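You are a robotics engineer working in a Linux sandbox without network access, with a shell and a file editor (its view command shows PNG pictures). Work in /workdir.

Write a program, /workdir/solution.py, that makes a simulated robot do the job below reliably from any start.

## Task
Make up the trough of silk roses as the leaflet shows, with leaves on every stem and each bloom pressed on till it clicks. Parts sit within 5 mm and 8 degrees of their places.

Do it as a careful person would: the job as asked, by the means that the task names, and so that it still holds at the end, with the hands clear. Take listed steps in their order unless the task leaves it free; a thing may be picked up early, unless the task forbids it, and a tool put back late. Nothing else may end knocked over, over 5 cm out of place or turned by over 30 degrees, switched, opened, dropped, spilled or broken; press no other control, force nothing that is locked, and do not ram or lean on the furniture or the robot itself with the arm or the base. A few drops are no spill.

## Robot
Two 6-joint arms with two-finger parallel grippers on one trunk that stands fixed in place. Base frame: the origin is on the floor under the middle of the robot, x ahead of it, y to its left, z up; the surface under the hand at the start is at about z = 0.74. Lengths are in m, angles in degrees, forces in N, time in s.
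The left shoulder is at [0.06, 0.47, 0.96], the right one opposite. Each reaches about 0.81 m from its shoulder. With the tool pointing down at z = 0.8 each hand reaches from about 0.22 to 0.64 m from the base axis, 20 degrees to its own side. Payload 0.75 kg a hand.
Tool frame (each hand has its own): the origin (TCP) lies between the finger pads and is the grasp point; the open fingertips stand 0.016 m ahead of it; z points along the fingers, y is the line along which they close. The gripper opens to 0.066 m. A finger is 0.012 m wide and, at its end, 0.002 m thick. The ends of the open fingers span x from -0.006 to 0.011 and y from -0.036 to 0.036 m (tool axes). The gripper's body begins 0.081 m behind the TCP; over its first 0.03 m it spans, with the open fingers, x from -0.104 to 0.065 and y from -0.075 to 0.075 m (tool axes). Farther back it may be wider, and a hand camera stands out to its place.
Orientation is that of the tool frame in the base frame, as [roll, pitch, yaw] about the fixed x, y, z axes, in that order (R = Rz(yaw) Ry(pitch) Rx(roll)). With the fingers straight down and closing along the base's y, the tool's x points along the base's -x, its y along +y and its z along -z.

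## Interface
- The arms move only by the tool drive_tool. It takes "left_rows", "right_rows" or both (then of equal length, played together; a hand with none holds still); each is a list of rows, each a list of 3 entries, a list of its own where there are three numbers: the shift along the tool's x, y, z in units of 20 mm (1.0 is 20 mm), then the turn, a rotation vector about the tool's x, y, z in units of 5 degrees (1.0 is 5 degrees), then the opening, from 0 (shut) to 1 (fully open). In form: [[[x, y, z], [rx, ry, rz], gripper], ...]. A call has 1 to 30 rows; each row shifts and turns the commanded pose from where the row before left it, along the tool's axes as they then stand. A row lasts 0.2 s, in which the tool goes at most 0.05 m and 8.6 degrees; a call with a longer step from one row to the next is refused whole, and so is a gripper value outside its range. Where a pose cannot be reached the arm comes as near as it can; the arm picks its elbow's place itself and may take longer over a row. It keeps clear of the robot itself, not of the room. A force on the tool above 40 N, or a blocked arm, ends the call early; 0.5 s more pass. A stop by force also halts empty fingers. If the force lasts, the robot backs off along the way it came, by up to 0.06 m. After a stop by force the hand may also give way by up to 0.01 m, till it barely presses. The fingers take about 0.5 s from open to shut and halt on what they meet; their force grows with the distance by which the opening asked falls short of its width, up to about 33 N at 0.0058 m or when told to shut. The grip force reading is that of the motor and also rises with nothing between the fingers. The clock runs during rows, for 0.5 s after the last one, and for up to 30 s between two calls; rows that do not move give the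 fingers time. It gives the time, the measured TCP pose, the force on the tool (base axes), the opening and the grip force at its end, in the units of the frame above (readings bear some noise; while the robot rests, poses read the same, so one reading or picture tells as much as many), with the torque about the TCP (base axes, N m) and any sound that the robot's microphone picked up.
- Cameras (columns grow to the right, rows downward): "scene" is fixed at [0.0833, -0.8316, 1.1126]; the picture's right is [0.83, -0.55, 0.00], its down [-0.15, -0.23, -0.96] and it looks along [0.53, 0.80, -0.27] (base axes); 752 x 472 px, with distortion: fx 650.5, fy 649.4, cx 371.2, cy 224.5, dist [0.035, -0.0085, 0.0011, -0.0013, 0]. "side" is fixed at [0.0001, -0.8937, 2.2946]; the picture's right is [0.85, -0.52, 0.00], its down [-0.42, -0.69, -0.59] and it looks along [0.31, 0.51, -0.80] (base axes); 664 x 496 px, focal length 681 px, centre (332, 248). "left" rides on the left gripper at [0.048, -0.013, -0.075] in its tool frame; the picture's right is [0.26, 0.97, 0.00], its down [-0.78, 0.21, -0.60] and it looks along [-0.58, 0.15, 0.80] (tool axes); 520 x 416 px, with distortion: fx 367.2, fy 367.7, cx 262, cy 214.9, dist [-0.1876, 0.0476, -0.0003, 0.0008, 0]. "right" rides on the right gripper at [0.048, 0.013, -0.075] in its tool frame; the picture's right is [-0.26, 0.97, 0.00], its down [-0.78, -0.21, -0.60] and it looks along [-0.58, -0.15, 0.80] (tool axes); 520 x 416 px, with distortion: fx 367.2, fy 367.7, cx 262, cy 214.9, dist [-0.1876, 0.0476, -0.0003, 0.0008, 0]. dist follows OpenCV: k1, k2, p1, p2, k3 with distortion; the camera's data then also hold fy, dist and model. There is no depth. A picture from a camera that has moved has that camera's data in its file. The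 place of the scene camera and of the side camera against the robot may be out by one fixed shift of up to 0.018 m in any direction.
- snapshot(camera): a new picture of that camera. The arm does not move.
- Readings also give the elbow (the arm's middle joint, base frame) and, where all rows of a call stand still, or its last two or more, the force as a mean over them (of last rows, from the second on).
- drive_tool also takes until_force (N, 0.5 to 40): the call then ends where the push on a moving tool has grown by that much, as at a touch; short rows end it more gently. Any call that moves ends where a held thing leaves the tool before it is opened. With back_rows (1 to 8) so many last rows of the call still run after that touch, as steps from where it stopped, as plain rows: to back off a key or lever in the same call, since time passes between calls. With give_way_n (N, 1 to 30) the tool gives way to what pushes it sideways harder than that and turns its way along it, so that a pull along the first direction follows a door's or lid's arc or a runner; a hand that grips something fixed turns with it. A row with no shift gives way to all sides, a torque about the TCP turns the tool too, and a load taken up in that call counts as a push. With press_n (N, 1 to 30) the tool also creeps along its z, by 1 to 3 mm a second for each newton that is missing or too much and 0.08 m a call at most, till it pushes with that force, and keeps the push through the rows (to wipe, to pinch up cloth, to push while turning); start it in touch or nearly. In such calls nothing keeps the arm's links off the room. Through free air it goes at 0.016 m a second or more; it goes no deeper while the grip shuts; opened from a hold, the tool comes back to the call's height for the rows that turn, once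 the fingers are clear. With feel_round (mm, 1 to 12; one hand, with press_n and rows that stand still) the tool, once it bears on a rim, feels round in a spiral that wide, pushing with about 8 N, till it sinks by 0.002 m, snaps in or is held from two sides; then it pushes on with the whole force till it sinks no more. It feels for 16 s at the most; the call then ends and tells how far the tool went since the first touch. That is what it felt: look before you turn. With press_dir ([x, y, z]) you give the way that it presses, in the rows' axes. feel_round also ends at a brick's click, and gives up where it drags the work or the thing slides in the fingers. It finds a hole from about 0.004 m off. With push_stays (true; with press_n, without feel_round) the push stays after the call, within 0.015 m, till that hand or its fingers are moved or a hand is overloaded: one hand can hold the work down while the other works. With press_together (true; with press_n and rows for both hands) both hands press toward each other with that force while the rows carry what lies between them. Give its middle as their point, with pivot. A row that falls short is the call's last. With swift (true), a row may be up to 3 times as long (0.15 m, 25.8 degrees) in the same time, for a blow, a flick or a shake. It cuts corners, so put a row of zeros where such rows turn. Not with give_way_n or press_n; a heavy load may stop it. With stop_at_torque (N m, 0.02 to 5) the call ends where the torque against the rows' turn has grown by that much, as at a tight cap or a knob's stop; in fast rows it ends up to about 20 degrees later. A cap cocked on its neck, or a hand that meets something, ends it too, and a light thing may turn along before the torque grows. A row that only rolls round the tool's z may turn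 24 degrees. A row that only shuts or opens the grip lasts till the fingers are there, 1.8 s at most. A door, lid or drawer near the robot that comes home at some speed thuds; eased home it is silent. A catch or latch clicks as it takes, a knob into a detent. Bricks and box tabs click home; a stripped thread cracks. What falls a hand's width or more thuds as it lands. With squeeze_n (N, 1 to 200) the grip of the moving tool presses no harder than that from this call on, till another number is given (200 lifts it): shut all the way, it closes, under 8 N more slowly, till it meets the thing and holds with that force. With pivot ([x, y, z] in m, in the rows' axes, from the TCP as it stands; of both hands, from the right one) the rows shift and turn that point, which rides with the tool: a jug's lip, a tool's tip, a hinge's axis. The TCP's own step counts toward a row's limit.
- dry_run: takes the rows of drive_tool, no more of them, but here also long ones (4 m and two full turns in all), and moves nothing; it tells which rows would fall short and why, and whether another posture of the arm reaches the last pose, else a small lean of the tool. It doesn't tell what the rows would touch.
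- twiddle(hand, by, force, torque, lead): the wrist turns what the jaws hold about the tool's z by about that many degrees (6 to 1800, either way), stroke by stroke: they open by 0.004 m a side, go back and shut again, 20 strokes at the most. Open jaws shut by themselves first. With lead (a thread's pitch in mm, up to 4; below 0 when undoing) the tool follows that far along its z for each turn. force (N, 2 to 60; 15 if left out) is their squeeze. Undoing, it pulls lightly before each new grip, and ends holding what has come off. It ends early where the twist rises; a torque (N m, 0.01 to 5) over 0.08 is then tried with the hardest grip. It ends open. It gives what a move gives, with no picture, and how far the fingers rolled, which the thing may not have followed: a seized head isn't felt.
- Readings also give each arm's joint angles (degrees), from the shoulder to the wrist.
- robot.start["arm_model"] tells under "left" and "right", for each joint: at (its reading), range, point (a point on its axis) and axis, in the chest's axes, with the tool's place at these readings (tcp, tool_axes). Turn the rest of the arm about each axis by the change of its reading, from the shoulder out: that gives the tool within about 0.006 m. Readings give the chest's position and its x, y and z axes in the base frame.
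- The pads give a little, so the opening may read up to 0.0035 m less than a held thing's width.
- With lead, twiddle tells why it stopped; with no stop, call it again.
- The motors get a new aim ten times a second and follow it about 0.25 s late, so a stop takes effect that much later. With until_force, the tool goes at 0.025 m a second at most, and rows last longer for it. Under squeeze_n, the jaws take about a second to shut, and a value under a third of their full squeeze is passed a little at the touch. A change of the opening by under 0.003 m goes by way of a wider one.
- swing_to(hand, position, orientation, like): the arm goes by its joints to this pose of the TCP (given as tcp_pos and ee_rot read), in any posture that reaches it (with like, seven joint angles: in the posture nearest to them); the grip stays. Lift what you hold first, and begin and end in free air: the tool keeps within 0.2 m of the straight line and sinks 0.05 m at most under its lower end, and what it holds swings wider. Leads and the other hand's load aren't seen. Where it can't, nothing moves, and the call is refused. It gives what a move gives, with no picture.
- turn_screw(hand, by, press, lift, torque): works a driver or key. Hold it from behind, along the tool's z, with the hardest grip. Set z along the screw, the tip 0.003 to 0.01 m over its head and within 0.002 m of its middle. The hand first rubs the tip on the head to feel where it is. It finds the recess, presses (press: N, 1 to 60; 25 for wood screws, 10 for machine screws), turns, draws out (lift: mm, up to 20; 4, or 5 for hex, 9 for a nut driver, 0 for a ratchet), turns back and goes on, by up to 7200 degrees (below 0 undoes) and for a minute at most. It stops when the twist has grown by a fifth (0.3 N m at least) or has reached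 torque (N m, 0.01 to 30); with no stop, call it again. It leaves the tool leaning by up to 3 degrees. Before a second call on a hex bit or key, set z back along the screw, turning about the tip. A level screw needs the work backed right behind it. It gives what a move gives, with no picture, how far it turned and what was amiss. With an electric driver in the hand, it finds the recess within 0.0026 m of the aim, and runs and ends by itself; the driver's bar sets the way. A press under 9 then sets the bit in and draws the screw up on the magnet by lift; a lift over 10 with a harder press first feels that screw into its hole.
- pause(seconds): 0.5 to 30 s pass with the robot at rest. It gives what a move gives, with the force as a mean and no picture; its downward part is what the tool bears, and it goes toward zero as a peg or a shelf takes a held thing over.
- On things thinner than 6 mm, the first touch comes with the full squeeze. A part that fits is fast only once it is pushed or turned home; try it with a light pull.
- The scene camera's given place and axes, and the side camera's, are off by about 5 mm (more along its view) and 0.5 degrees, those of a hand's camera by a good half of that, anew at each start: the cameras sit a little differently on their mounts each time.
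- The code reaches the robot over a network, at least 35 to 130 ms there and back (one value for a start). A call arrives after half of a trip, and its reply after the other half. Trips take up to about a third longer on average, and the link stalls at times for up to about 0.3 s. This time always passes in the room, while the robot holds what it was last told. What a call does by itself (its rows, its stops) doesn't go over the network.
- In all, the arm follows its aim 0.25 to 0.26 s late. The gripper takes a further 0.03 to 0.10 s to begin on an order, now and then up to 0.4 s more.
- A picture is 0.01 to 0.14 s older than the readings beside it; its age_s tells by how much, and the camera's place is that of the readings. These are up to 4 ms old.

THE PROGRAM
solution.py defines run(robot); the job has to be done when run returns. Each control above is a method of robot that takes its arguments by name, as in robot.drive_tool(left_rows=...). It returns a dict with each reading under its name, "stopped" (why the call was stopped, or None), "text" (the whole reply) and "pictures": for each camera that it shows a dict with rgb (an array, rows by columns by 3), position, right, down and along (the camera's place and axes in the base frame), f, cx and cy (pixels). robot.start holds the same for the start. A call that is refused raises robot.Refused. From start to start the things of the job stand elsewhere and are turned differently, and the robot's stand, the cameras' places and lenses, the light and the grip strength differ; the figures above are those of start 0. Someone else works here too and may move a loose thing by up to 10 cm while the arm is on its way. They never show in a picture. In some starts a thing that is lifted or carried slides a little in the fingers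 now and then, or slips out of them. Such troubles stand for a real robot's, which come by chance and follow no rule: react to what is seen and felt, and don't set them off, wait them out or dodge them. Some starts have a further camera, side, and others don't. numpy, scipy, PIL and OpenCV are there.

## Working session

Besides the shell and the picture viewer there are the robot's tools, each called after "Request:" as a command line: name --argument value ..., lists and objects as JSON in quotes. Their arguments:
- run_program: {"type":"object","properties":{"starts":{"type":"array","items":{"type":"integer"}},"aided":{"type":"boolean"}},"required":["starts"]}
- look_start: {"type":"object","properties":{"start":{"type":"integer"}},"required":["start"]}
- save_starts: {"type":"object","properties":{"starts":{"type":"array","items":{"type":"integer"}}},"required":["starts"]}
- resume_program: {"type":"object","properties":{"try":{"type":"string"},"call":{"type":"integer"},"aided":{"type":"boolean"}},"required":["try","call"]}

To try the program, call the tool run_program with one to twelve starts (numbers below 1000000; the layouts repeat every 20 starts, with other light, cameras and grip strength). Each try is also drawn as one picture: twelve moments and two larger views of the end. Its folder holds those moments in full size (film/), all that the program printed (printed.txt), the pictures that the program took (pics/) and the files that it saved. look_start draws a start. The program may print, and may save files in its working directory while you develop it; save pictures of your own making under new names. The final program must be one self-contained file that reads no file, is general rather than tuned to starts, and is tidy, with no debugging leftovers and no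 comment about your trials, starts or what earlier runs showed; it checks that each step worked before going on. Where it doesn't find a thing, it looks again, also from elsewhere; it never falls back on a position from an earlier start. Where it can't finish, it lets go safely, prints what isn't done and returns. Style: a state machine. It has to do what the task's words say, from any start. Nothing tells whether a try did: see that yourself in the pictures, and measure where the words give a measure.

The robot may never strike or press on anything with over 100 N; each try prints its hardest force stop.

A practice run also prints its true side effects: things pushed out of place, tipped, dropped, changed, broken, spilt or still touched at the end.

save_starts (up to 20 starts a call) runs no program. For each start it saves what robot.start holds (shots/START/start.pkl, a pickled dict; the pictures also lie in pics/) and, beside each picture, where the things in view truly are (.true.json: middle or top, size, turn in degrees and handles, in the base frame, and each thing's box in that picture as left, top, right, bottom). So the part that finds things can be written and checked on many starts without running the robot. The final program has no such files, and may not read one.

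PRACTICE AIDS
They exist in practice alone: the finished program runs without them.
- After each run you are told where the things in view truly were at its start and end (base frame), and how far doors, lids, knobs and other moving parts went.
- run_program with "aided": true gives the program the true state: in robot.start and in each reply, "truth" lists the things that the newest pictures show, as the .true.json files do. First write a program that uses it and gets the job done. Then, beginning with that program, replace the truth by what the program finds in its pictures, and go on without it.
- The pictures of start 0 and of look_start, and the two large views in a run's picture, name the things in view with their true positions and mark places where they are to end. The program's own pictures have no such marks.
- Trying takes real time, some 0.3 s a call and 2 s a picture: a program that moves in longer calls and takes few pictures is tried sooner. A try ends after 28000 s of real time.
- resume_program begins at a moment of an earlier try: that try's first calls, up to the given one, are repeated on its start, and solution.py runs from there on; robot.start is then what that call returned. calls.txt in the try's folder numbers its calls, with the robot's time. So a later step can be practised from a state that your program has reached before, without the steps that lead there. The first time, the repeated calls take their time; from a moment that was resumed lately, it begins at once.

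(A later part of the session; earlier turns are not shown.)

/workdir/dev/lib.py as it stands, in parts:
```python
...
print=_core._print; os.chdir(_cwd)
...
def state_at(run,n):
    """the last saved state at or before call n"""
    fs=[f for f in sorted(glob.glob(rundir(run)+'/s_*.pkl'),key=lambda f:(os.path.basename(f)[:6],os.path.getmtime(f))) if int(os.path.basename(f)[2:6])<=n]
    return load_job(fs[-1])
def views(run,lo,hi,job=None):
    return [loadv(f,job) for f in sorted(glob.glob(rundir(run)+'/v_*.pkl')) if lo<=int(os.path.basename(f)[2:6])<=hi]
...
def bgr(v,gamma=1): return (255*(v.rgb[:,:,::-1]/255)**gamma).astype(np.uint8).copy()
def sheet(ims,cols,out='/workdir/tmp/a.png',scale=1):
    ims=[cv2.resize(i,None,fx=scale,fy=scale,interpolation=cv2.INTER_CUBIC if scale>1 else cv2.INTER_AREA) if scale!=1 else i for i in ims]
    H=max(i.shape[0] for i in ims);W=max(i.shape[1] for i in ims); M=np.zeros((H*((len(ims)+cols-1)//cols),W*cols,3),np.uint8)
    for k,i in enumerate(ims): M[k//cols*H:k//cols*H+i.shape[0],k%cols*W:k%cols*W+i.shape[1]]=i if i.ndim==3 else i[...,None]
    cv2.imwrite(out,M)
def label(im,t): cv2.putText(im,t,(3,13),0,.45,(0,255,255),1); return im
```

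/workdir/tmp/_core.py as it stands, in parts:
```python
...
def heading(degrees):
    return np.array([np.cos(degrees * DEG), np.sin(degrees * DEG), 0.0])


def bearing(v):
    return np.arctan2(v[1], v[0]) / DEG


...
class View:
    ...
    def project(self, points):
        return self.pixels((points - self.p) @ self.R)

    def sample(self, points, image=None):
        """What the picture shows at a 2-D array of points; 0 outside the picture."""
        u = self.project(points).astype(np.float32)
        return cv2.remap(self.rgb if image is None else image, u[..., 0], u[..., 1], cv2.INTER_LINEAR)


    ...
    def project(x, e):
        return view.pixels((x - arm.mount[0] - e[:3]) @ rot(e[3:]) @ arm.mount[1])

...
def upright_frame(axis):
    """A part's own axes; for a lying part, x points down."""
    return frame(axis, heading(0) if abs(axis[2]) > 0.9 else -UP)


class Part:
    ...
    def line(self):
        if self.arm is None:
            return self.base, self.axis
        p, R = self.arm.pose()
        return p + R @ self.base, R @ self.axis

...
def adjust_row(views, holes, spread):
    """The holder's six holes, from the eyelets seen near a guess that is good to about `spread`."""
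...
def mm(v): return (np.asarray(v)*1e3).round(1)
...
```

```bash
cd /workdir/dev; cat lib.py d6.py sv.py d5.py d4.py rep.sh x3.py; python d6.py 019.101 836 877 881 883 885 889; grep -n "" ../runs/019_start101/log.txt | tail -70 | cut -c1-220
```

```text
import glob,pickle,time,sys,os
os.makedirs('/workdir/tmp/off',exist_ok=True); _cwd=os.getcwd(); os.chdir('/workdir/tmp/off')
_src=''.join(open(f).read() for f in sorted(glob.glob('/workdir/src/[a-y]_*.py')))+open('/workdir/dev/devbase.py').read()
open('/workdir/tmp/_core.py','w').write(_src); sys.path.insert(0,'/workdir/tmp')
import _core
from _core import *
print=_core._print; os.chdir(_cwd)
np.set_printoptions(precision=4,suppress=True,linewidth=200)
def start(st): return pickle.load(open(f'/workdir/shots/{st}/start.pkl','rb'))
def loadv(f,job=None):
    d=pickle.load(open(f,'rb')); v=View.__new__(View)
    v.rgb=(d['rgb'] if d.get('rgb') is not None else cv2.imdecode(d['png'],1)[:,:,::-1]).astype(np.float32); v.K,v.dist,v.q,v.p,v.R,v.width=d['K'],d['dist'],d['q'],d['p'],d['R'],d['width']; v.d=d; v.hand=d['hand']; v.name=os.path.basename(f)[2:-4]
    if job: v.arm=job.rig.arms[v.hand]; v.place()
    return v
def rundir(r): return r if r[0]=='/' else '/workdir/runs/'+r.replace('.','_start')
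def state_at(run,n):
    """the last saved state at or before call n"""
    fs=[f for f in sorted(glob.glob(rundir(run)+'/s_*.pkl'),key=lambda f:(os.path.basename(f)[:6],os.path.getmtime(f))) if int(os.path.basename(f)[2:6])<=n]
    return load_job(fs[-1])
def views(run,lo,hi,job=None):
    return [loadv(f,job) for f in sorted(glob.glob(rundir(run)+'/v_*.pkl')) if lo<=int(os.path.basename(f)[2:6])<=hi]
def loadrun(run,mark='cal'):
    S=pickle.load(open(f'{run}/state_{mark}.pkl','rb')); arms={h:Arm(S['start'],h) for h in HANDS}
    for h in HANDS: arms[h].error=S['arms'][h]['error']
    V={}
    for f in sorted(glob.glob(f'{run}/v_*.pkl')):
        v=loadv(f); v.arm=arms[v.hand]; v.place(); V[os.path.basename(f)[2:-4]]=v
    return arms,V
def bgr(v,gamma=1): return (255*(v.rgb[:,:,::-1]/255)**gamma).astype(np.uint8).copy()
def sheet(ims,cols,out='/workdir/tmp/a.png',scale=1):
    ims=[cv2.resize(i,None,fx=scale,fy=scale,interpolation=cv2.INTER_CUBIC if scale>1 else cv2.INTER_AREA) if scale!=1 else i for i in ims]
    H=max(i.shape[0] for i in ims);W=max(i.shape[1] for i in ims); M=np.zeros((H*((len(ims)+cols-1)//cols),W*cols,3),np.uint8)
    for k,i in enumerate(ims): M[k//cols*H:k//cols*H+i.shape[0],k%cols*W:k%cols*W+i.shape[1]]=i if i.ndim==3 else i[...,None]
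    cv2.imwrite(out,M)
def label(im,t): cv2.putText(im,t,(3,13),0,.45,(0,255,255),1); return im
from lib import *
ims=[]
run=sys.argv[1]
for n in map(int,sys.argv[2:]):
    job=state_at(run,n-1); v=views(run,n,n,job)[0]; im=bgr(v,.8)
    for s in range(6):
        h=job.scene.holes[s]; L=job.scene.fitted('stem',s).length
        for z in np.arange(0,L-.04,.01): 
            u=v.project(h+z*UP); cv2.circle(im,tuple(int(round(x)) for x in u),1,(255,255,0),-1)
    ims.append(label(im,v.name))
sheet(ims,2)
"""sheet of views: sv.py run lo hi [cols] [scale]"""
from lib import *
V=views(sys.argv[1],int(sys.argv[2]),int(sys.argv[3])); sheet([label(bgr(v),v.name) for v in V],int(sys.argv[4]) if len(sys.argv)>4 else 2,scale=float(sys.argv[5]) if len(sys.argv)>5 else 1); print(len(V))
from lib import *
import _core as C
def tru(d):
    T=d['truth']; return T.get('things',[]) if isinstance(T,dict) else T
rows=[]
for run in sys.argv[1:]:
  fs=sorted(glob.glob(rundir(run)+'/s_*align.pkl')+glob.glob(rundir(run)+'/s_*verify.pkl'))
  for f in fs:
    n=int(os.path.basename(f)[2:6]); st=os.path.basename(f)[7:-4]; job=load_job(f); kind,_,slot=job.steps[0]
    if st=='align' and kind=='stem': continue
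    V=[v for v in views(run,n+1,n+6,job) if st in v.name][:2]
    stem=job.scene.fitted('stem',slot); old=stem.base+stem.axis*(stem.length-.034); crowned=(st=='verify' and kind=='bloom')
    k=sight_rose(stem,job.scene.holes[slot],V,crowned)
    on='whorl' if (kind=='bloom' or (kind=='whorl' and st=='verify')) else 'stem'
    c=stem.base+stem.axis*(stem.length-.034 if on=='whorl' else stem.length/2)
    L=[np.array(t['centre'])-c for v in V for t in tru(v.d) if t['name'].endswith(on)]; L=[d for d in L if np.linalg.norm(d)<.012]
    e=L[-1] if L else np.full(3,np.nan)
    rows.append((st+kind,k,*e))
    if k<1 or np.hypot(*e[:2])>.0018: print(run,n,st,kind,slot,'views',k,'err',mm(e),'lean',round(angle_between(stem.axis,UP),1))
for key in sorted({r[0] for r in rows}):
    A=np.array([r[1:] for r in rows if r[0]==key]); print(key,len(A),'views',np.bincount(A[:,0].astype(int),minlength=3),'mean',mm(np.nanmean(A[:,1:],0)),'sd',mm(np.nanstd(A[:,1:],0)))
from lib import *
for run in sys.argv[1:]:
  H={}
  for f in sorted(glob.glob(rundir(run)+'/v_*.pkl')):
    d=pickle.load(open(f,'rb')); T=d['truth']; T=T.get('things',[]) if isinstance(T,dict) else T
    for t in T:
        c=np.array(t['centre']); kind=t['name'].split()[-1]
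        if kind in('whorl','bloom','stem') and abs(c[0]-.58)<.012 and abs(c[1]-.01)<.165:
            slot=int(round((.16-c[1])/.06)); z={'stem':.853,'whorl':.889,'bloom':.935}[kind]+min(slot,5-slot)*(.015 if kind=='stem' else .03)
            if abs(c[2]-z)<.004:
                e=(int(round((c[0]-.58)*1e3)),int(round((c[1]-.16+.06*slot)*1e3)),int(round((c[2]-z)*1e3)),t['tilt']); L=H.setdefault((slot,kind),[])
                if not L or L[-1][1]!=e: L.append((d['call'],e))
  print(run)
  for k in sorted(H):
    if k[1]!='stem': print(k,' '.join(f'{n}:{e[0]},{e[1]},{e[2]}/{e[3]}' for n,e in H[k]))
#!/bin/bash
# rep.sh RUN : troubles of every start of a run
for d in $(ls -d /workdir/runs/$1_start* | sort -t t -k3 -n); do echo "== ${d##*/} $(tail -1 $d/log.txt | cut -c1-80)"; grep "PRINT\|   call \|press->align\|Error" $d/log.txt | grep -v "heard: snap'\]" | cut -c1-${2:-160} | head -${3:-12}; done
RESUME='/workdir/runs/019_start100/s_0605_choose.pkl'
def all_truth(job):
    out={}
    for t in things(job):
        c=np.array(t['centre']); k=t['name'].split()[-1]
        if k=='whorl': s=int(round((.16-c[1])/.06)); out[s]=f"{(c[0]-.58)*1e3:.0f},{(c[1]-.16+.06*s)*1e3:.0f}"
        if k=='holder': out[9]=f"H{(c[0]-.58)*1e3:.0f},{(c[1]-.01)*1e3:.0f}"
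    return ' '.join(f'{s}:{v}' for s,v in sorted(out.items()))
def experiment(job):
    rig,scene,pl=job.rig,job.scene,job.planner; rng=np.random.default_rng(0)
    for slot,variants in PLAN:
        job.steps=[INSPECTION[slot]]; job.views=[]; job.measure_rose()
        bloom,stem=scene.fitted('bloom',slot),scene.fitted('stem',slot); dip=-12
        ch={h:pl.pick(h,bloom,CALYX,dip) for h in HANDS}; hand=min(HANDS,key=lambda h:ch[h].cost); arm=rig.arms[hand]; spin=ch[hand].what
        arm.grip=CALYX.opening/OPEN; pl.travel(hand,ch[hand].posture)
        job.part,job.spin=bloom,spin; bloom.change_hands(arm,CALYX); keep=bloom.base,bloom.axis; bloom.base,bloom.axis=hold_of(bloom,CALYX,dip)
        job.watch([spin]); bloom.base,bloom.axis=keep; bloom.change_hands(None); job.part=None
        def measure(tag):
            job.views=job.both_views(); ok=job.rose_seen(); top=stem.base+stem.length*stem.axis
            say(f'{tag} ok {ok} top-hole {mm(top-scene.holes[slot])[:2]} foot-hole {mm(stem.base-scene.holes[slot])[:2]} tilt {angle_between(stem.axis,UP):.2f} | {all_truth(job)}')
        def peek():
            V=job.both_views(); s2=Part('stem',stem.sort,stem.base); sight_rose(s2,scene.holes[slot],V,True); return f'{mm(s2.base+s2.length*s2.axis-scene.holes[slot])[:2]}'
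        def handle(sq,off,mode):
            job.grasp(bloom,hand,CALYX._replace(squeeze=sq),dip,spin); w=arm.width
            pose=tool_for((bloom.base,bloom.axis),np.r_[stem.base[:2]+off,bloom.line()[0][2]],UP,spin)
            rig.settle(0.0004,**{hand:pose}); out=[f'sq {sq} off {mm(off)} {mode} held',peek()]
            if mode=='slow':
                for wd in np.arange(.009,.0165,.001): arm.grip=wd/OPEN; rows=arm.rows([arm.command]) if wd==.009 else rows+arm.rows([arm.command])
                rig.take(rig.robot.drive_tool(**{hand+'_rows':rows})); out+=[f'w{arm.width}',peek()]
            rig.open(**{hand:CALYX.opening}); bloom.change_hands(None); job.part=None; out+=['open',peek()]
            rig.robot.pause(seconds=4); out+=['4s',peek()]
            rig.move(0.012,False,**{hand:[backed(arm.pose())]}); out+=['back',peek()]; job.views=job.both_views(); job.rose_seen()
            say(' '.join(out),all_truth(job))
        say('slot',slot,hand,'spin',spin); measure('start')
        for sq,off,mode in variants: handle(sq,np.array(off)*.001,mode)
        job.clear_hands()
V=[(2,(0,0),''),(25,(0,0),''),(2,(1,0),''),(2,(0,1),''),(2,(-1,0),''),(2,(0,-1),''),(25,(0,0),'slow'),(2,(2,2),''),(2,(0,0),'slow')]
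PLAN=[(3,V),(1,V)]
Job.work=lambda job,state: experiment(job)
138:606 choose->pick t=1131 cpu 0.3 ('bloom', 'pink', 3) cost 3.7 from [ 0.536 -0.234] right dip 35 spin 6 pass False q [ 39.  27. 123.  56. -33. -29.]
139:606 pick->approach t=1150 cpu 0.3 w 0.0484 hold [ 0.2  0.  -0.3] dip 35.0 
140:616 approach->align t=1169 cpu 0.8 spin 61 [ 53.  30.  69. -26.  49.  49.] [ 35.  43.  42.  28.  46. -32.]
141:622 align->press t=1178 cpu 0.3 w 0.0484 hold [ 1.4 -1.4  0.7] dip 35.0  views 3
142:630 press->align t=1180 cpu 0.0 w 0.0484 hold [ 1.4 -1.4  0.7] dip 35.0  depth [-1.9 -0.1  1.9]
143:631 align->press t=1191 cpu 0.4 w 0.0484 hold [ 0.7 -1.5  0.4] dip 35.0  views 3
144:   call 640 drive_tool t 1193.7 | None | ['heard: snap']
145:639 press->release t=1194 cpu 0.0 w 0.0484 hold [ 0.7 -1.5  0.4] dip 35.0  depth [-0.  -0.3  8.9]
146:640 release->verify t=1203 cpu 0.1 
147:648 verify->choose t=1203 cpu 0.0 bloom 3 views 2 top off [ 1.5 -2.3 -0. ]  | 
148:648 choose->verify t=1203 cpu 0.0 
149:648 verify->straighten t=1211 cpu 0.4 bloom 0 views 2 top off [ 3.2 -6.1 -0.3]  | 
150:652 straighten->release t=1225 cpu 0.4 w 0.0104 hold [0.2 0.  0.1] dip -12.3 
151:659 release->verify t=1234 cpu 0.1 
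152:666 verify->straighten t=1234 cpu 0.0 bloom 0 views 2 top off [-3.7  1.7 -0.1]  | 
153:666 straighten->release t=1245 cpu 0.2 w 0.0101 hold [ 0.7  0.  -0.3] dip -12.1 
154:673 release->verify t=1250 cpu 0.1 
155:678 verify->choose t=1250 cpu 0.0 bloom 0 views 2 top off [-0.7  0.3 -0. ]  | 
156:678 choose->verify t=1250 cpu 0.0 
157:678 verify->straighten t=1263 cpu 0.6 bloom 1 views 2 top off [ 3.9 -5.9 -0.2]  | 
158:684 straighten->release t=1282 cpu 0.5 w 0.0105 hold [-1.1  0.  -0.1] dip -12.0 
159:692 release->verify t=1287 cpu 0.1 
160:697 verify->straighten t=1295 cpu 0.5 bloom 1 views 3 top off [ 2.  -4.9 -0.1]  | 
161:701 straighten->release t=1308 cpu 0.3 w 0.0104 hold [ 0.1  0.  -0.6] dip -12.0 
162:708 release->verify t=1315 cpu 0.1 
163:714 verify->straighten t=1323 cpu 0.2 bloom 1 views 3 top off [-2.7  1.  -0. ]  | 
164:718 straighten->release t=1337 cpu 0.3 w 0.0105 hold [-1.1  0.  -0.1] dip -12.1 
165:725 release->verify t=1344 cpu 0.1 
166:731 verify->choose t=1352 cpu 0.3 bloom 1 views 3 top off [ 0.4 -4.9 -0.1]  | 
167:735 choose->verify t=1352 cpu 0.0 
168:735 verify->straighten t=1358 cpu 0.3 bloom 2 views 2 top off [-0.5  3.1 -0. ]  | 
169:739 straighten->release t=1379 cpu 1.0 w 0.0105 hold [ 1.   0.  -0.9] dip -12.1 
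170:749 release->verify t=1386 cpu 0.1 
171:755 verify->choose t=1386 cpu 0.0 bloom 2 views 2 top off [ 1.3 -0.1 -0. ]  | 
172:755 choose->verify t=1386 cpu 0.0 
173:755 verify->straighten t=1398 cpu 0.5 bloom 3 views 2 top off [ 4.7  0.4 -0. ]  | 
174:761 straighten->release t=1419 cpu 2.3 w 0.0099 hold [ 0.5  0.  -0.8] dip -12.1 
175:769 release->verify t=1424 cpu 0.1 
176:774 verify->straighten t=1424 cpu 0.0 bloom 3 views 2 top off [ 1.7 -5.5 -0.1]  | 
177:774 straighten->release t=1448 cpu 0.5 w 0.0104 hold [0.6 0.  0.3] dip -12.0 
178:785 release->verify t=1455 cpu 0.1 
179:791 verify->straighten t=1463 cpu 0.3 bloom 3 views 3 top off [-2.8  2.8 -0. ]  | 
180:795 straighten->release t=1490 cpu 8.3 w 0.0104 hold [-0.1  0.   0.3] dip -11.9 
181:804 release->verify t=1497 cpu 0.1 
182:810 verify->choose t=1506 cpu 0.4 bloom 3 views 3 top off [-3.3 -5.3 -0.1]  | 
183:814 choose->verify t=1506 cpu 0.0 
184:814 verify->straighten t=1514 cpu 0.5 bloom 4 views 2 top off [-5.5  3.3 -0.1]  | 
185:818 straighten->release t=1536 cpu 1.0 w 0.0099 hold [-0.8  0.   2.7] dip -11.9 
186:828 release->verify t=1547 cpu 0.1 
187:836 verify->straighten t=1547 cpu 0.0 bloom 4 views 2 top off [-4.3 -1.4 -0.1]  | 
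188:PRINT straighten: the right hand missed the red bloom
189:836 straighten->recover t=1560 cpu 0.3 
190:844 recover->choose t=1582 cpu 0.4 
191:854 choose->verify t=1582 cpu 0.0 
192:854 verify->straighten t=1591 cpu 0.7 bloom 4 views 2 top off [-8.   0.5 -0.2]  | 
193:858 straighten->release t=1618 cpu 2.4 w 0.0104 hold [-3.4  0.  -4.4] dip -11.9 
194:869 release->verify t=1629 cpu 0.1 
195:877 verify->choose t=1637 cpu 0.3 bloom 4 views 3 top off [-6.4 -8.  -0.4]  | 
196:881 choose->verify t=1637 cpu 0.0 
197:881 verify->straighten t=1645 cpu 0.7 bloom 5 views 2 top off [ 2.2 -7.1 -0.3]  | 
198:PRINT straighten: the right hand missed the cream bloom
199:885 straighten->recover t=1665 cpu 0.6 
200:895 recover->choose t=1684 cpu 0.4 
201:904 choose->verify t=1684 cpu 0.0 
202:904 verify->choose t=1692 cpu 0.5 bloom 5 views 2 top off [-1.8  1.3  0. ]  | 
203:908 choose->finish t=1692 cpu 0.0 
204:908 finish->report t=1699 cpu 0.3 
205:PRINT Not done: rose 2 upright, rose 4 upright, rose 5 upright
206:911 report->None t=1699 cpu 0.0 
207:END left 0 t 1698.7 wall 2190
```

View /workdir/tmp/a.png

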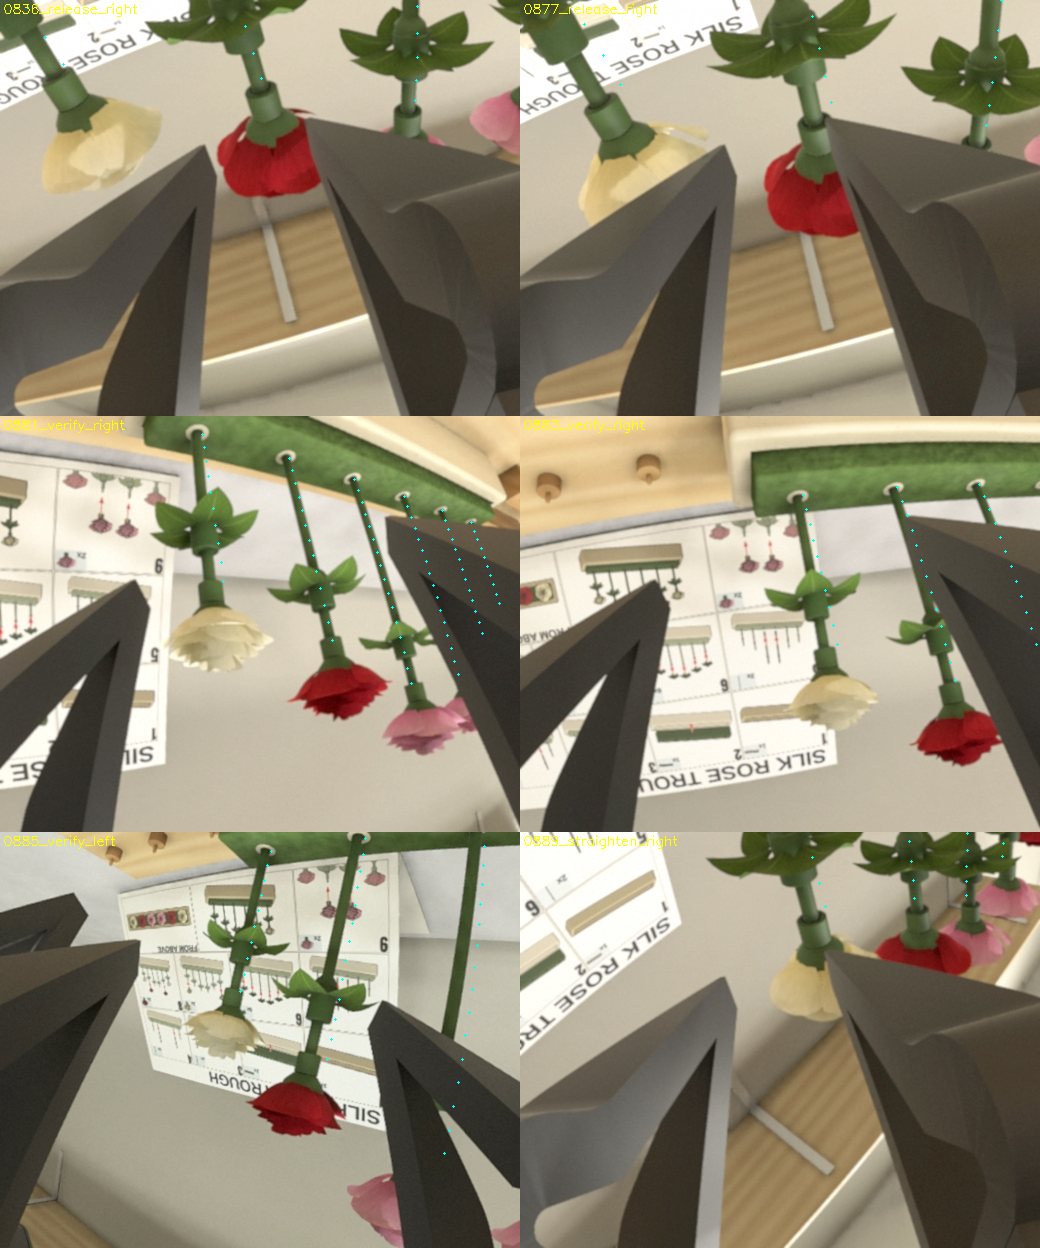

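```bash
cd /workdir/runs/019_start101; ls | grep -v "^[sv]_" ; cat printed.txt | tail -5; ls film; grep -i "trough\|holder" *.txt | head -20 | cut -c1-300
```

```text
calls.txt
film
film.png
log.txt
pics
printed.txt
solution.py
left 0 t 1698.7
00_0s.png
01_43s.png
02_122s.png
03_172s.png
04_274s.png
05_390s.png
06_602s.png
07_827s.png
08_1019s.png
09_1191s.png
10_1475s.png
11_1699s.png
log.txt:0 survey->grip_holder t=68 cpu 36.2 board 0.7489 trough [ 579.8  160.3  579.8 -139.7] short(550,343) medium(622,344) medium(551,416) long(617,414) short(551,271) long(621,271) leaf(440,-310) leaf(470,330) leaf(470,255) leaf(440,-235) leaf(440,-385) leaf(470,405) cream(535,-312) red(620,-312)
log.txt:56 grip_holder->seat_holder t=119 cpu 0.5 
log.txt:66 seat_holder->choose t=136 cpu 0.3 [-0.2  2.1  1.   1.2  2.1 -0. ]
```

```bash
cd /workdir/dev; cat > d7.py <<'E'
"""holder position over time from the views: d7.py run"""
from lib import *
run=sys.argv[1]; lo=int(sys.argv[2]) if len(sys.argv)>2 else 0
job=state_at(run,99999)
V=views(run,lo,99999,job); i=0
while i<len(V):
    g=V[i:i+4]; i+=4
    h,c=adjust_row(g,job.scene.trough,[0.004,0.004,0.0005])
    if c>=3: print(g[0].name,g[-1].name,c,mm(h-job.scene.trough)[[0,5]].ravel())
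E
python d7.py 019.101 100
```

```text
0124_hand_over_right 0140_align_right 3 [-0.5  1.  -0.  -0.1  1.  -0.3]
0149_release_left 0165_align_left 3 [-0.8  0.4 -0.  -0.5  0.4 -0.3]
0166_align_right 0180_pick_left 6 [2.  1.5 0.5 2.8 1.5 0.1]
0190_hand_over_left 0207_align_left 3 [ 0.2  1.  -0.   1.   1.  -0.1]
0208_align_right 0223_pick_left 3 [-0.1  1.7 -0.  -0.4  1.7 -0.2]
0235_align_left 0245_release_right 5 [1.1 1.8 0.1 2.5 1.8 0.1]
0247_pick_left 0270_release_left 3 [1.1 2.  0.1 2.7 2.  0.2]
0271_release_right 0287_align_right 3 [2.2 2.  0.2 2.6 2.  0.1]
0476_release_right 0489_align_right 6 [ 2.2  1.3  0.3 -0.2  1.3 -0. ]
0501_release_left 0506_pick_right 4 [ 1.4  1.  -0.  -2.3  1.  -0.2]
0556_align_left 0570_release_left 6 [-0.5  0.   0.  -0.3  0.  -0. ]
0606_release_right 0625_align_right 5 [ 0.3 -1.  -0.1  0.8 -1.  -0.3]
0627_align_left 0636_align_left 5 [ 0.1 -0.4  0.   0.8 -0.4 -0.1]
0677_release_left 0684_verify_left 3 [ 1.1 -0.2 -0.   0.2 -0.2 -0. ]
0689_straighten_left 0701_verify_left 3 [ 1.  -0.  -0.   0.3 -0.  -0. ]
0705_straighten_left 0718_verify_left 3 [ 0.9  0.4 -0.   0.3  0.4 -0.1]
0722_straighten_left 0735_verify_left 3 [ 0.9  0.4 -0.   0.2  0.4 -0.1]
0737_verify_right 0754_release_left 5 [ 1.1  0.7  0.   0.2  0.7 -0.1]
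0791_release_right 0809_release_left 3 [ 1.8  1.4  0.  -0.4  1.5 -0.1]
0810_release_right 0818_verify_left 3 [ 3.3  1.1  0.  -0.4  1.1 -0.2]
```

```bash
cd /workdir/dev; cat > d8.py <<'E'
"""views in which holes are visible, zoomed, nominal holes and rim drawn"""
from lib import *
run=sys.argv[1]; job=state_at(run,99999); ims=[]
for v in views(run,int(sys.argv[2]),int(sys.argv[3]),job):
    H=job.scene.trough; u=v.project(H); ok=(u[:,0]>10)&(u[:,0]<510)&(u[:,1]>10)&(u[:,1]<400)
    ok&=v.sample(H[None],v.clear)[0]>.5
    if not ok.any(): continue
    k=np.flatnonzero(ok)[np.linalg.norm(H[ok]-v.p,axis=1).argmin()]
    S=3; c=u[k].round().astype(int); im=cv2.copyMakeBorder(bgr(v,.8),60,60,60,60,0)[c[1]+60-35:c[1]+60+35,c[0]+60-40:c[0]+60+40]; im=cv2.resize(im,None,fx=S,fy=S,interpolation=cv2.INTER_CUBIC)
    for a in range(0,360,20):
        w=(v.project(H[k]+.0066*heading(a))-c+[40.5,35.5])*S; cv2.circle(im,tuple(int(x) for x in w),1,(0,0,255),-1)
    ims.append(label(im,f'{v.name[:4]} {v.hand[0]} s{k} b{bearing(H[k]-v.p):.0f}'))
sheet(ims,5); print(len(ims))
E
python d8.py 019.101 735 910
```

```text
15
```

View /workdir/tmp/a.png

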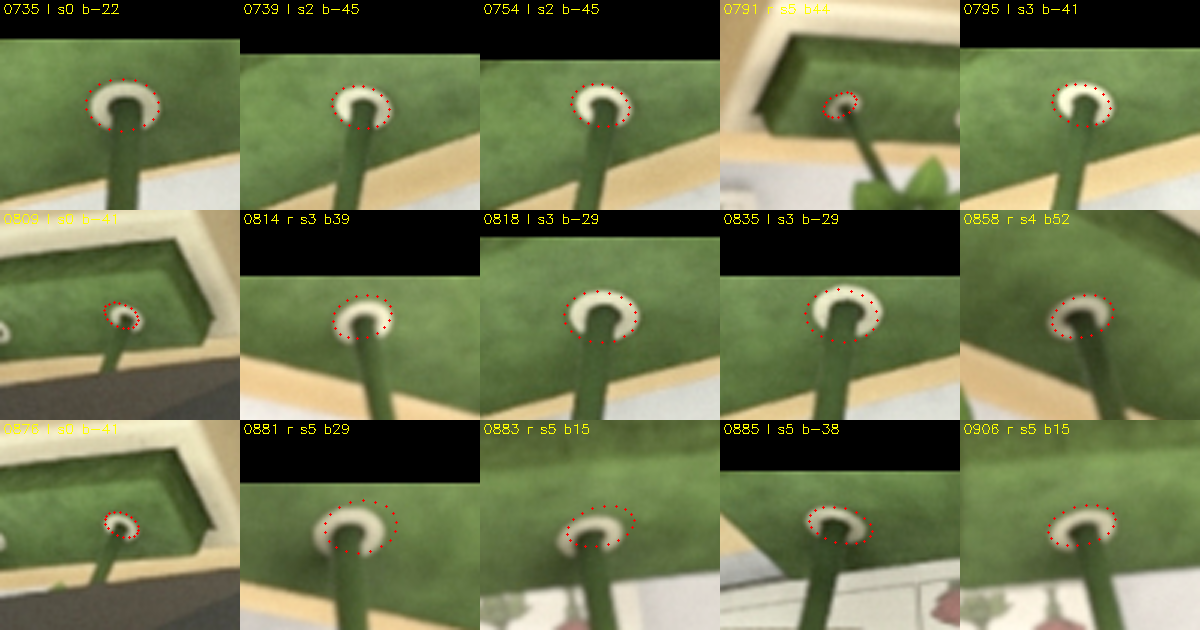

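```bash
cd /workdir/runs; cut -c1-230 021_start100/log.txt | head -30; cut -c1-200 020_start100/log.txt | head -40
```

```text
slot 3 right spin 0.4408347236277663
start ok True top-hole [ 4.9 -4. ] foot-hole [-0.7  0.2] tilt 2.02 | 0:-3,2 1:-5,-1 2:-3,-2 3:3,-2 4:-2,-1 5:1,-0 9:H-2,2
sq 2 off [0. 0.]  held [ 0.1 -0.6] open [-1.3 -2.4] 4s [-1.6 -2.2] back [-1.6 -1.9] 0:-3,2 1:-5,-1 2:-3,-2 3:-3,-1 4:-2,-1 5:1,-0 9:H-2,2
sq 25 off [0. 0.]  held [-0.4 -0.3] open [-0.9 -4.8] 4s [-1.3 -4.8] back [-1.4 -4.2] 0:-3,2 1:-5,-1 2:-3,-2 3:-3,-2 4:-2,-1 5:1,-0 9:H-2,2
sq 2 off [1. 0.]  held [ 1.5 -0.2] open [ 1.9 -0.8] 4s [ 1.6 -0.5] back [ 1.8 -0.6] 0:-3,2 1:-5,-1 2:-4,-2 3:0,1 4:-2,-1 5:1,-0 9:H-2,2
sq 2 off [0. 1.]  held [-0.4  0.2] open [-0.5 -1.6] 4s [-0.5 -1.2] back [-0.6 -1.1] 0:-3,2 1:-5,-1 2:-4,-2 3:-2,0 4:-2,-1 5:1,-0 9:H-2,2
sq 2 off [-1.  0.]  held [-0.8 -1.1] open [-0.6 -2.8] 4s [-0.5 -2.9] back [-1.1 -1.9] 0:-3,2 1:-5,-1 2:-4,-2 3:-3,0 4:-2,-1 5:1,-0 9:H-2,2
sq 2 off [ 0. -1.]  held [ 0.  -1.2] open [-1.9 -1.1] 4s [-1.9 -1. ] back [-1.8 -1.1] 0:-3,2 1:-5,-1 2:-4,-2 3:-4,1 4:-2,-1 5:1,-0 9:H-2,2
sq 25 off [0. 0.] slow held [-0.3 -1.1] w0.0165 [-1.1 -3.7] open [-0.5 -4.6] 4s [-0.5 -4.6] back [-0.7 -4.1] 0:-2,2 1:-5,-1 2:-4,-2 3:-2,-3 4:-2,-1 5:1,-0 9:H-2,2
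sq 2 off [2. 2.]  held [3.5 1.8] open [4.1 2.5] 4s [4.2 2.5] back [3.8 3.2] 0:-2,2 1:-5,-1 2:-4,-2 3:2,4 4:-2,-1 5:1,-0 9:H-2,2
sq 2 off [0. 0.] slow held [-0.1 -1.2] w0.0157 [-4.3 -2.2] open [-4.2 -2.4] 4s [-4.2 -2.3] back [-4.5 -2.1] 0:-2,2 1:-5,-1 2:-4,-2 3:-6,0 4:-2,-1 5:1,-0 9:H-2,2
slot 1 left spin -5.848962075416203
start ok True top-hole [-4.5 -3.4] foot-hole [0.  0.6] tilt 2.05 | 0:-2,2 1:-5,-1 2:-4,-2 3:-6,0 4:-2,-1 5:1,-0 9:H-2,2
sq 2 off [0. 0.]  held [-1.5  0.8] open [-2.7 -3. ] 4s [-2.7 -3. ] back [-2.7 -3.3] 0:-4,2 1:-4,-1 2:-4,-2 3:-6,0 4:-2,-1 5:1,-0 9:H-2,2
sq 25 off [0. 0.]  held [-0.1  0.4] open [-0.   0.3] 4s [-0.2  0.3] back [-0.   0.1] 0:-4,2 1:-2,1 2:-4,-2 3:-6,0 4:-2,-1 5:1,-0 9:H-2,2
sq 2 off [1. 0.]  held [1.1 0.3] open [1.5 0.4] 4s [1.6 0.6] back [1.7 0.3] 0:-4,2 1:-1,1 2:-4,-2 3:-6,0 4:-2,-1 5:1,-0 9:H-2,2
sq 2 off [0. 1.]  held [-0.2  0.6] open [0.2 0.1] 4s [0.2 0.3] back [0.1 0.1] 0:-4,2 1:-2,2 2:-4,-2 3:-6,0 4:-2,-1 5:1,-0 9:H-2,2
sq 2 off [-1.  0.]  held [-2.5 -0.5] open [-3.1 -1.2] 4s [-2.4 -1.2] back [-2.6 -1.3] 0:-4,2 1:-2,0 2:-4,-2 3:-6,0 4:-2,-1 5:1,-0 9:H-2,2
sq 2 off [ 0. -1.]  held [-0.5 -0.5] open [-4.2 -0.6] 4s [-3.8 -0.6] back [-3.9 -0.6] 0:-4,2 1:-4,1 2:-4,-2 3:-6,0 4:-3,-1 5:1,-0 9:H-2,2
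sq 25 off [0. 0.] slow held [-1.   0.6] w0.0162 [-4.6  2.7] open [-4.5  2.7] 4s [-4.4  2.6] back [-4.2  3.1] 0:-4,2 1:-5,4 2:-4,-2 3:-6,0 4:-3,-1 5:1,-0 9:H-2,2
sq 2 off [2. 2.]  held [1.2 1.8] open [1.4 1.9] 4s [1.4 1.9] back [2.3 2. ] 0:-4,2 1:1,3 2:-4,-2 3:-6,0 4:-3,-1 5:1,-0 9:H-2,2
sq 2 off [0. 0.] slow held [-1.7 -0.2] w0.0157 [-2.  -0.2] open [-1.8 -0.2] 4s [-2.  -0.3] back [-1.7 -0.3] 0:-4,2 1:-3,0 2:-4,-2 3:-6,0 4:-3,-1 5:1,-0 9:H-2,2
END left 1 t 1561.9 wall 707
slot 3 right spin 0.4588332679193954
start ok True top-hole [ 5.1 -4.1] foot-hole [-0.6  0.2] tilt 2.07 | 0:-3,2 1:-5,-1 2:-3,-2 3:3,-2 4:-2,-1 5:1,-0 9:H-2,2
     held: top-hole [0.2 0.1] foot-hole [-0.2 -0.2] w 0.0107 miss [ 0.2  0.3 -0.6]
sq 2 ok True top-hole [0.3 0.1] foot-hole [-0.3 -0.2] tilt 0.19 | 0:-3,2 1:-5,-1 2:-3,-2 3:-1,1 4:-2,-1 5:1,-0 9:H-2,2
   leaned ok True top-hole [-2.8 -3.3] foot-hole [0.  0.2] tilt 1.27 | 0:-3,2 1:-5,-1 2:-4,-2 3:-4,-2 4:-2,-1 5:1,-0 9:H-2,2
     held: top-hole [ 0.3 -0.8] foot-hole [-0.2 -0.1] w 0.0107 miss [-0.1 -0.3  0.2]
sq 2 ok True top-hole [-2.  -0.7] foot-hole [-0.2 -0.2] tilt 0.54 | 0:-3,2 1:-5,-1 2:-4,-2 3:-4,1 4:-2,-1 5:1,-0 9:H-2,2
     held: top-hole [ 0.7 -0.5] foot-hole [-0.4 -0.2] w 0.0107 miss [0.1 0.2 0. ]
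sq 2 ok True top-hole [-0.3 -0.3] foot-hole [-0.4 -0.2] tilt 0.04 | 0:-2,2 1:-5,-1 2:-4,-2 3:-3,1 4:-2,-1 5:1,-0 9:H-2,2
   leaned ok True top-hole [-2.5  3.2] foot-hole [ 0.1 -0.3] tilt 1.27 | 0:-2,2 1:-5,-1 2:-4,-2 3:-5,4 4:-2,-1 5:1,-0 9:H-2,2
     held: top-hole [ 0.7 -1.3] foot-hole [-0.3 -0. ] w 0.0107 miss [-0.1 -0.3 -0.5]
sq 2 ok True top-hole [-0.5 -1. ] foot-hole [-0.3 -0.1] tilt 0.26 | 0:-2,2 1:-5,-1 2:-4,-2 3:-3,0 4:-2,-1 5:1,-0 9:H-2,2
   leaned ok True top-hole [-2.  -4.6] foot-hole [0.  0.3] tilt 1.51 | 0:-2,2 1:-5,-1 2:-3,-2 3:-4,-2 4:-2,-1 5:1,-0 9:H-2,2
     held: top-hole [-0.4 -0.1] foot-hole [-0.1 -0.1] w 0.0099 miss [-0.1  0.2  0.1]
sq 25 ok True top-hole [-0.3 -2.4] foot-hole [-0.3 -0. ] tilt 0.68 | 0:-2,2 1:-5,-1 2:-4,-2 3:-3,-1 4:-2,-1 5:1,-0 9:H-2,2
     held: top-hole [ 0.4 -0.7] foot-hole [0. 0.] w 0.0099 miss [ 0.3  0.1 -0.2]
sq 25 ok True top-hole [-2.8 -4.8] foot-hole [0.1 0.3] tilt 1.70 | 0:-2,2 1:-5,-1 2:-4,-2 3:-4,-2 4:-2,-1 5:1,-0 9:H-2,2
     held: top-hole [-0.  -0.2] foot-hole [-0. -0.] w 0.0099 miss [-0.4  0.2 -0.2]
sq 25 ok True top-hole [-0.8 -5.2] foot-hole [-0.1  0.3] tilt 1.60 | 0:-2,2 1:-5,-1 2:-4,-2 3:-2,-2 4:-2,-1 5:1,-0 9:H-2,2
     held: top-hole [ 0.5 -0.3] foot-hole [0.1 0.1] w 0.0101 miss [0.2 0.  0.6]
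sq 5 ok True top-hole [-4.4 -4.8] foot-hole [0.3 0.4] tilt 2.01 | 0:-2,2 1:-5,-1 2:-4,-3 3:-5,-2 4:-2,-1 5:1,-0 9:H-2,2
     held: top-hole [ 1.2 -0.3] foot-hole [-0.   0.2] w 0.0104 miss [ 0.1 -0.  -0.1]
sq 5 ok True top-hole [-4.3 -3.4] foot-hole [0.3 0.2] tilt 1.68 | 0:-2,2 1:-5,-1 2:-4,-3 3:-6,-2 4:-2,-1 5:1,-0 9:H-2,2
     held: top-hole [0.8 0.6] foot-hole [0. 0.] w 0.0104 miss [-0.1  0.6  1.3]
sq 5 ok True top-hole [-2.6 -1.7] foot-hole [0. 0.] tilt 0.91 | 0:-2,2 1:-5,-1 2:-4,-3 3:-4,1 4:-2,-1 5:1,-0 9:H-2,2
slot 1 left spin -5.879189472633094
start ok True top-hole [-4.8 -3.5] foot-hole [-0.2  0.8] tilt 2.13 | 0:-2,2 1:-5,-1 2:-4,-3 3:-4,1 4:-2,-1 5:1,-0 9:H-2,2
     held: top-hole [-0.6  0.7] foot-hole [-0.4  0.5] w 0.0113 miss [-0.   0.  -0.2]
sq 2 ok True top-hole [-4.4 -3.6] foot-hole [-0.1  0.7] tilt 2.07 | 0:-2,2 1:-4,-1 2:-4,-3 3:-4,1 4:-2,-1 5:1,-0 9:H-2,2
     held: top-hole [-0.3  0.2] foot-hole [-0.3  0.4] w 0.0107 miss [ 0.2 -0.2  0.4]
sq 2 ok True top-hole [-4.1 -0.9] foot-hole [-0.   0.4] tilt 1.46 | 0:-2,2 1:-4,0 2:-4,-3 3:-4,1 4:-2,-1 5:1,-0 9:H-2,2
     held: top-hole [-0.4 -0.2] foot-hole [-0.1  0.3] w 0.0113 miss [ 0.  -0.3 -0.2]
sq 2 ok True top-hole [ 0.2 -0.1] foot-hole [-0.2  0.2] tilt 0.16 | 0:-2,2 1:-1,1 2:-4,-3 3:-4,0 4:-2,-1 5:1,-0 9:H-2,2
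   leaned ok True top-hole [4.1 1. ] foot-hole [-1.   0.3] tilt 1.72 | 0:-2,2 1:2,2 2:-4,-3 3:-4,0 4:-2,-1 5:1,-0 9:H-2,2
     held: top-hole [-2.2  0.1] foot-hole [-0.1  0.4] w 0.0104 miss [-0.   0.1  0.7]
sq 2 ok True top-hole [-1.9 -0.8] foot-hole [-0.2  0.3] tilt 0.67 | 0:-2,2 1:-3,0 2:-4,-3 3:-4,0 4:-2,-1 5:1,-0 9:H-2,2
     held: top-hole [-0.7  0.1] foot-hole [-0.3  0.4] w 0.0107 miss [ 0.3  0.3 -0. ]
sq 5 ok True top-hole [-2.6 -2.2] foot-hole [-0.1  0.5] tilt 1.23 | 0:-2,2 1:-3,0 2:-4,-3 3:-4,0 4:-2,-1 5:1,-0 9:H-2,2
     held: top-hole [-0.5 -0.1] foot-hole [-0.   0.2] w 0.011 miss [-0.1 -0.2  0.7]
sq 5 ok True top-hole [-3.8 -0.9] foot-hole [0.1 0.3] tilt 1.36 | 0:-2,2 1:-4,0 2:-4,-3 3:-4,0 4:-2,-1 5:1,-0 9:H-2,2
```

```bash
cd /workdir/runs; grep -n "" 019_start104/log.txt | sed -n '/pink.*3)/,$p' | cut -c1-200 | head -50; grep -n "w 0.002\|w 0.003" 019_start104/log.txt | cut -c1-200 | head
```

```text
140:677 choose->pick t=1252 cpu 0.2 ('bloom', 'pink', 3) cost 1.4 from [ 0.535 -0.234] right dip 42 spin 66 pass False q [   7.   29.  109.   80.   41. -118.]
141:677 pick->approach t=1264 cpu 0.1 w 0.0481 hold [0.7 0.  0.2] dip 41.9 
142:683 approach->align t=1278 cpu 0.4 spin 51 [ 59.  26.  79. -50.  41.  64.] [ 37.  39.  45.  16.  50. -14.]
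143:687 align->press t=1287 cpu 0.3 w 0.0444 hold [ 1.9 -4.6 -0.2] dip 41.8  views 3
144:695 press->align t=1297 cpu 0.1 w 0.0444 hold [ 1.9 -4.6 -0.2] dip 41.8  depth [-1.1 -1.  19.9]
145:700 align->press t=1306 cpu 0.2 w 0.0444 hold [ 0.7 -5.3 -0.5] dip 41.8  views 2
146:707 press->align t=1315 cpu 0.1 w 0.0444 hold [ 0.7 -5.3 -0.5] dip 41.8  depth [ 0.6  0.4 23.6]
147:712 align->press t=1321 cpu 0.1 w 0.0444 hold [ 0.9 -5.1 -0.5] dip 41.8  views 2
148:717 press->align t=1330 cpu 0.1 w 0.0444 hold [ 0.9 -5.1 -0.5] dip 41.8  depth [-0.2 -0.2 21.4]
149:722 align->press t=1339 cpu 0.2 w 0.0444 hold [ 0.8 -5.1 -0.5] dip 41.8  views 2
150:PRINT press: the pink bloom won't go home
151:729 press->recover t=1347 cpu 0.0 w 0.0444 hold [ 0.8 -5.1 -0.5] dip 41.8  depth [ 2.4  1.7 20.1]
152:734 recover->approach t=1356 cpu 0.2 w 0.0444 hold [ 0.8 -5.1 -0.5] dip 41.8 
153:739 approach->align t=1362 cpu 0.4 spin 61 [ 64.  39.  56. -51.  64.  73.] [ 35.  45.  35.  25.  57. -27.]
154:741 align->press t=1376 cpu 0.4 w 0.0444 hold [ 3.3 -3.5 -7. ] dip 41.5  views 3
155:750 press->align t=1386 cpu 0.1 w 0.0444 hold [ 3.3 -3.5 -7. ] dip 41.5  depth [ 0.8 -1.8 10.7]
156:755 align->press t=1394 cpu 0.2 w 0.0444 hold [ 0.6 -4.1 -7.9] dip 41.6  views 2
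157:762 press->align t=1404 cpu 0.1 w 0.0444 hold [ 0.6 -4.1 -7.9] dip 41.6  depth [-0.5  0.2  7. ]
158:767 align->press t=1413 cpu 0.1 w 0.0444 hold [ 1.1 -3.7 -8.6] dip 41.6  views 2
159:774 press->align t=1415 cpu 0.0 w 0.0444 hold [ 1.1 -3.7 -8.6] dip 41.6  depth [-2.1 -3.5 -1.8]
160:775 align->press t=1426 cpu 0.4 w 0.0444 hold [ 1.5 -4.  -7.5] dip 41.6  views 3
161:PRINT press: the pink bloom won't go home
162:782 press->recover t=1436 cpu 0.1 w 0.0444 hold [ 1.5 -4.  -7.5] dip 41.6  depth [0.1 0.5 9.4]
163:787 recover->approach t=1446 cpu 0.2 w 0.0442 hold [ 1.5 -4.  -7.5] dip 41.6 
164:792 approach->align t=1452 cpu 0.2 spin 51 [ 61.  32.  69. -51.  52.  70.] [ 37.  44.  38.  15.  52. -13.]
165:794 align->press t=1463 cpu 0.3 w 0.0442 hold [ 1.1 -4.2 -7.8] dip 41.7  views 3
166:803 press->align t=1473 cpu 0.1 w 0.0442 hold [ 1.1 -4.2 -7.8] dip 41.7  depth [-1.  -1.7  9.4]
167:808 align->press t=1477 cpu 0.2 w 0.0442 hold [ 0.7 -3.9 -8.3] dip 41.7  views 2
168:812 press->align t=1488 cpu 0.1 w 0.0442 hold [ 0.7 -3.9 -8.3] dip 41.7  depth [-1.7 -1.4  9.5]
169:817 align->press t=1493 cpu 0.2 w 0.0442 hold [ 1.5 -4.1 -8.7] dip 41.7  views 2
170:822 press->align t=1504 cpu 0.1 w 0.0442 hold [ 1.5 -4.1 -8.7] dip 41.7  depth [-1.8 -1.9  9.8]
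171:827 align->press t=1508 cpu 0.1 w 0.0442 hold [ 1.7 -4.1 -9.1] dip 41.7  views 2
172:PRINT press: the pink bloom won't go home
173:831 press->recover t=1518 cpu 0.1 w 0.0442 hold [ 1.7 -4.1 -9.1] dip 41.7  depth [ 1.  -0.7 10.1]
174:836 recover->approach t=1527 cpu 0.2 w 0.0442 hold [ 1.7 -4.1 -9.1] dip 41.7 
175:841 approach->align t=1533 cpu 0.2 spin 51 [ 58.  26.  79. -49.  42.  63.] [ 37.  44.  36.  15.  53. -12.]
176:843 align->press t=1541 cpu 0.3 w 0.044 hold [  0.1  -4.5 -10.1] dip 41.8  views 3
177:850 press->align t=1553 cpu 0.1 w 0.044 hold [  0.1  -4.5 -10.1] dip 41.8  depth [-0.4 -2.2  7.8]
178:855 align->press t=1561 cpu 0.2 w 0.044 hold [ 1.6 -4.  -9.4] dip 41.8  views 2
179:862 press->align t=1571 cpu 0.1 w 0.044 hold [ 1.6 -4.  -9.4] dip 41.8  depth [-2.1 -1.2  9.8]
180:867 align->press t=1584 cpu 0.4 w 0.044 hold [ 2.6 -4.2 -8.9] dip 41.7  views 3
181:876 press->align t=1587 cpu 0.0 w 0.044 hold [ 2.6 -4.2 -8.9] dip 41.7  depth [-2.3 -1.7  0.4]
182:877 align->press t=1599 cpu 0.4 w 0.044 hold [ 2.5 -4.1 -8.8] dip 41.6  views 3
183:PRINT press: the pink bloom won't go home
184:886 press->recover t=1601 cpu 0.0 w 0.044 hold [ 2.5 -4.1 -8.8] dip 41.6  depth [ 1.5  2.5 -0.2]
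185:887 recover->approach t=1610 cpu 0.2 w 0.044 hold [ 2.5 -4.1 -8.8] dip 41.6 
186:PRINT approach: no posture of the right arm fits
187:892 approach->recover t=1610 cpu 0.0 w 0.044 hold [ 2.5 -4.1 -8.8] dip 41.6 
188:892 recover->approach t=1614 cpu 0.1 w 0.044 hold [ 2.5 -4.1 -8.8] dip 41.6 
189:PRINT approach: no posture of the right arm fits
45:250 align->press t=482 cpu 0.2 w 0.0022 hold [ 1.7  0.7 -3.8] dip 19.7  views 2
46:257 press->align t=490 cpu 0.1 w 0.0022 hold [ 1.7  0.7 -3.8] dip 19.7  depth [-1.7  0.3 34.7]
47:260 align->press t=498 cpu 0.2 w 0.0022 hold [ 1.8  0.7 -4. ] dip 19.2  views 2
48:265 press->release t=506 cpu 0.0 w 0.0022 hold [ 1.8  0.7 -4. ] dip 19.2  depth [-0.5 -0.3 37.6]
```

```bash
cd /workdir/dev; cat > d9.py <<'E'
"""held part's model drawn into views: d9.py run n n n"""
from lib import *
def draw(v,job,im,col=(255,255,0)):
    p=job.part; arm=p.arm; q=arm.q; arm.q=v.d['qs'][arm.hand]; b,a=p.line(); arm.q=q; F=upright_frame(a)
    rings={'bloom':[(0,.0056),(.011,.0056),(.029,.026)],'whorl':[(.009,.006),(.018,.006),(.003,.026)],'stem':[(0,.003),(p.length-.01,.003)]}[p.kind]
    for z,r in rings:
        for t in range(0,360,15):
            u=v.project(b+z*a+r*F@heading(t)); cv2.circle(im,tuple(int(round(x)) for x in u),1,col,-1)
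if __name__=='__main__':
  ims=[]; run=sys.argv[1]
  for n in map(int,sys.argv[2:]):
    job=state_at(run,n-1); v=views(run,n,n,job)[0]; im=bgr(v,.8)
    if job.part is not None and job.part.arm is not None: draw(v,job,im)
    ims.append(label(im,v.name))
  sheet(ims,2)
E
ls ../runs/019_start104/v_06[6-9]* ../runs/019_start104/v_070*; python d9.py 019.104 689 690 692 702
```

```text
../runs/019_start104/v_0666_align_left.pkl
../runs/019_start104/v_0667_align_right.pkl
../runs/019_start104/v_0676_release_left.pkl
../runs/019_start104/v_0677_release_right.pkl
../runs/019_start104/v_0679_pick_right.pkl
../runs/019_start104/v_0689_align_left.pkl
../runs/019_start104/v_0690_align_right.pkl
../runs/019_start104/v_0692_align_left.pkl
../runs/019_start104/v_0702_align_left.pkl
../runs/019_start104/v_0703_align_right.pkl
```

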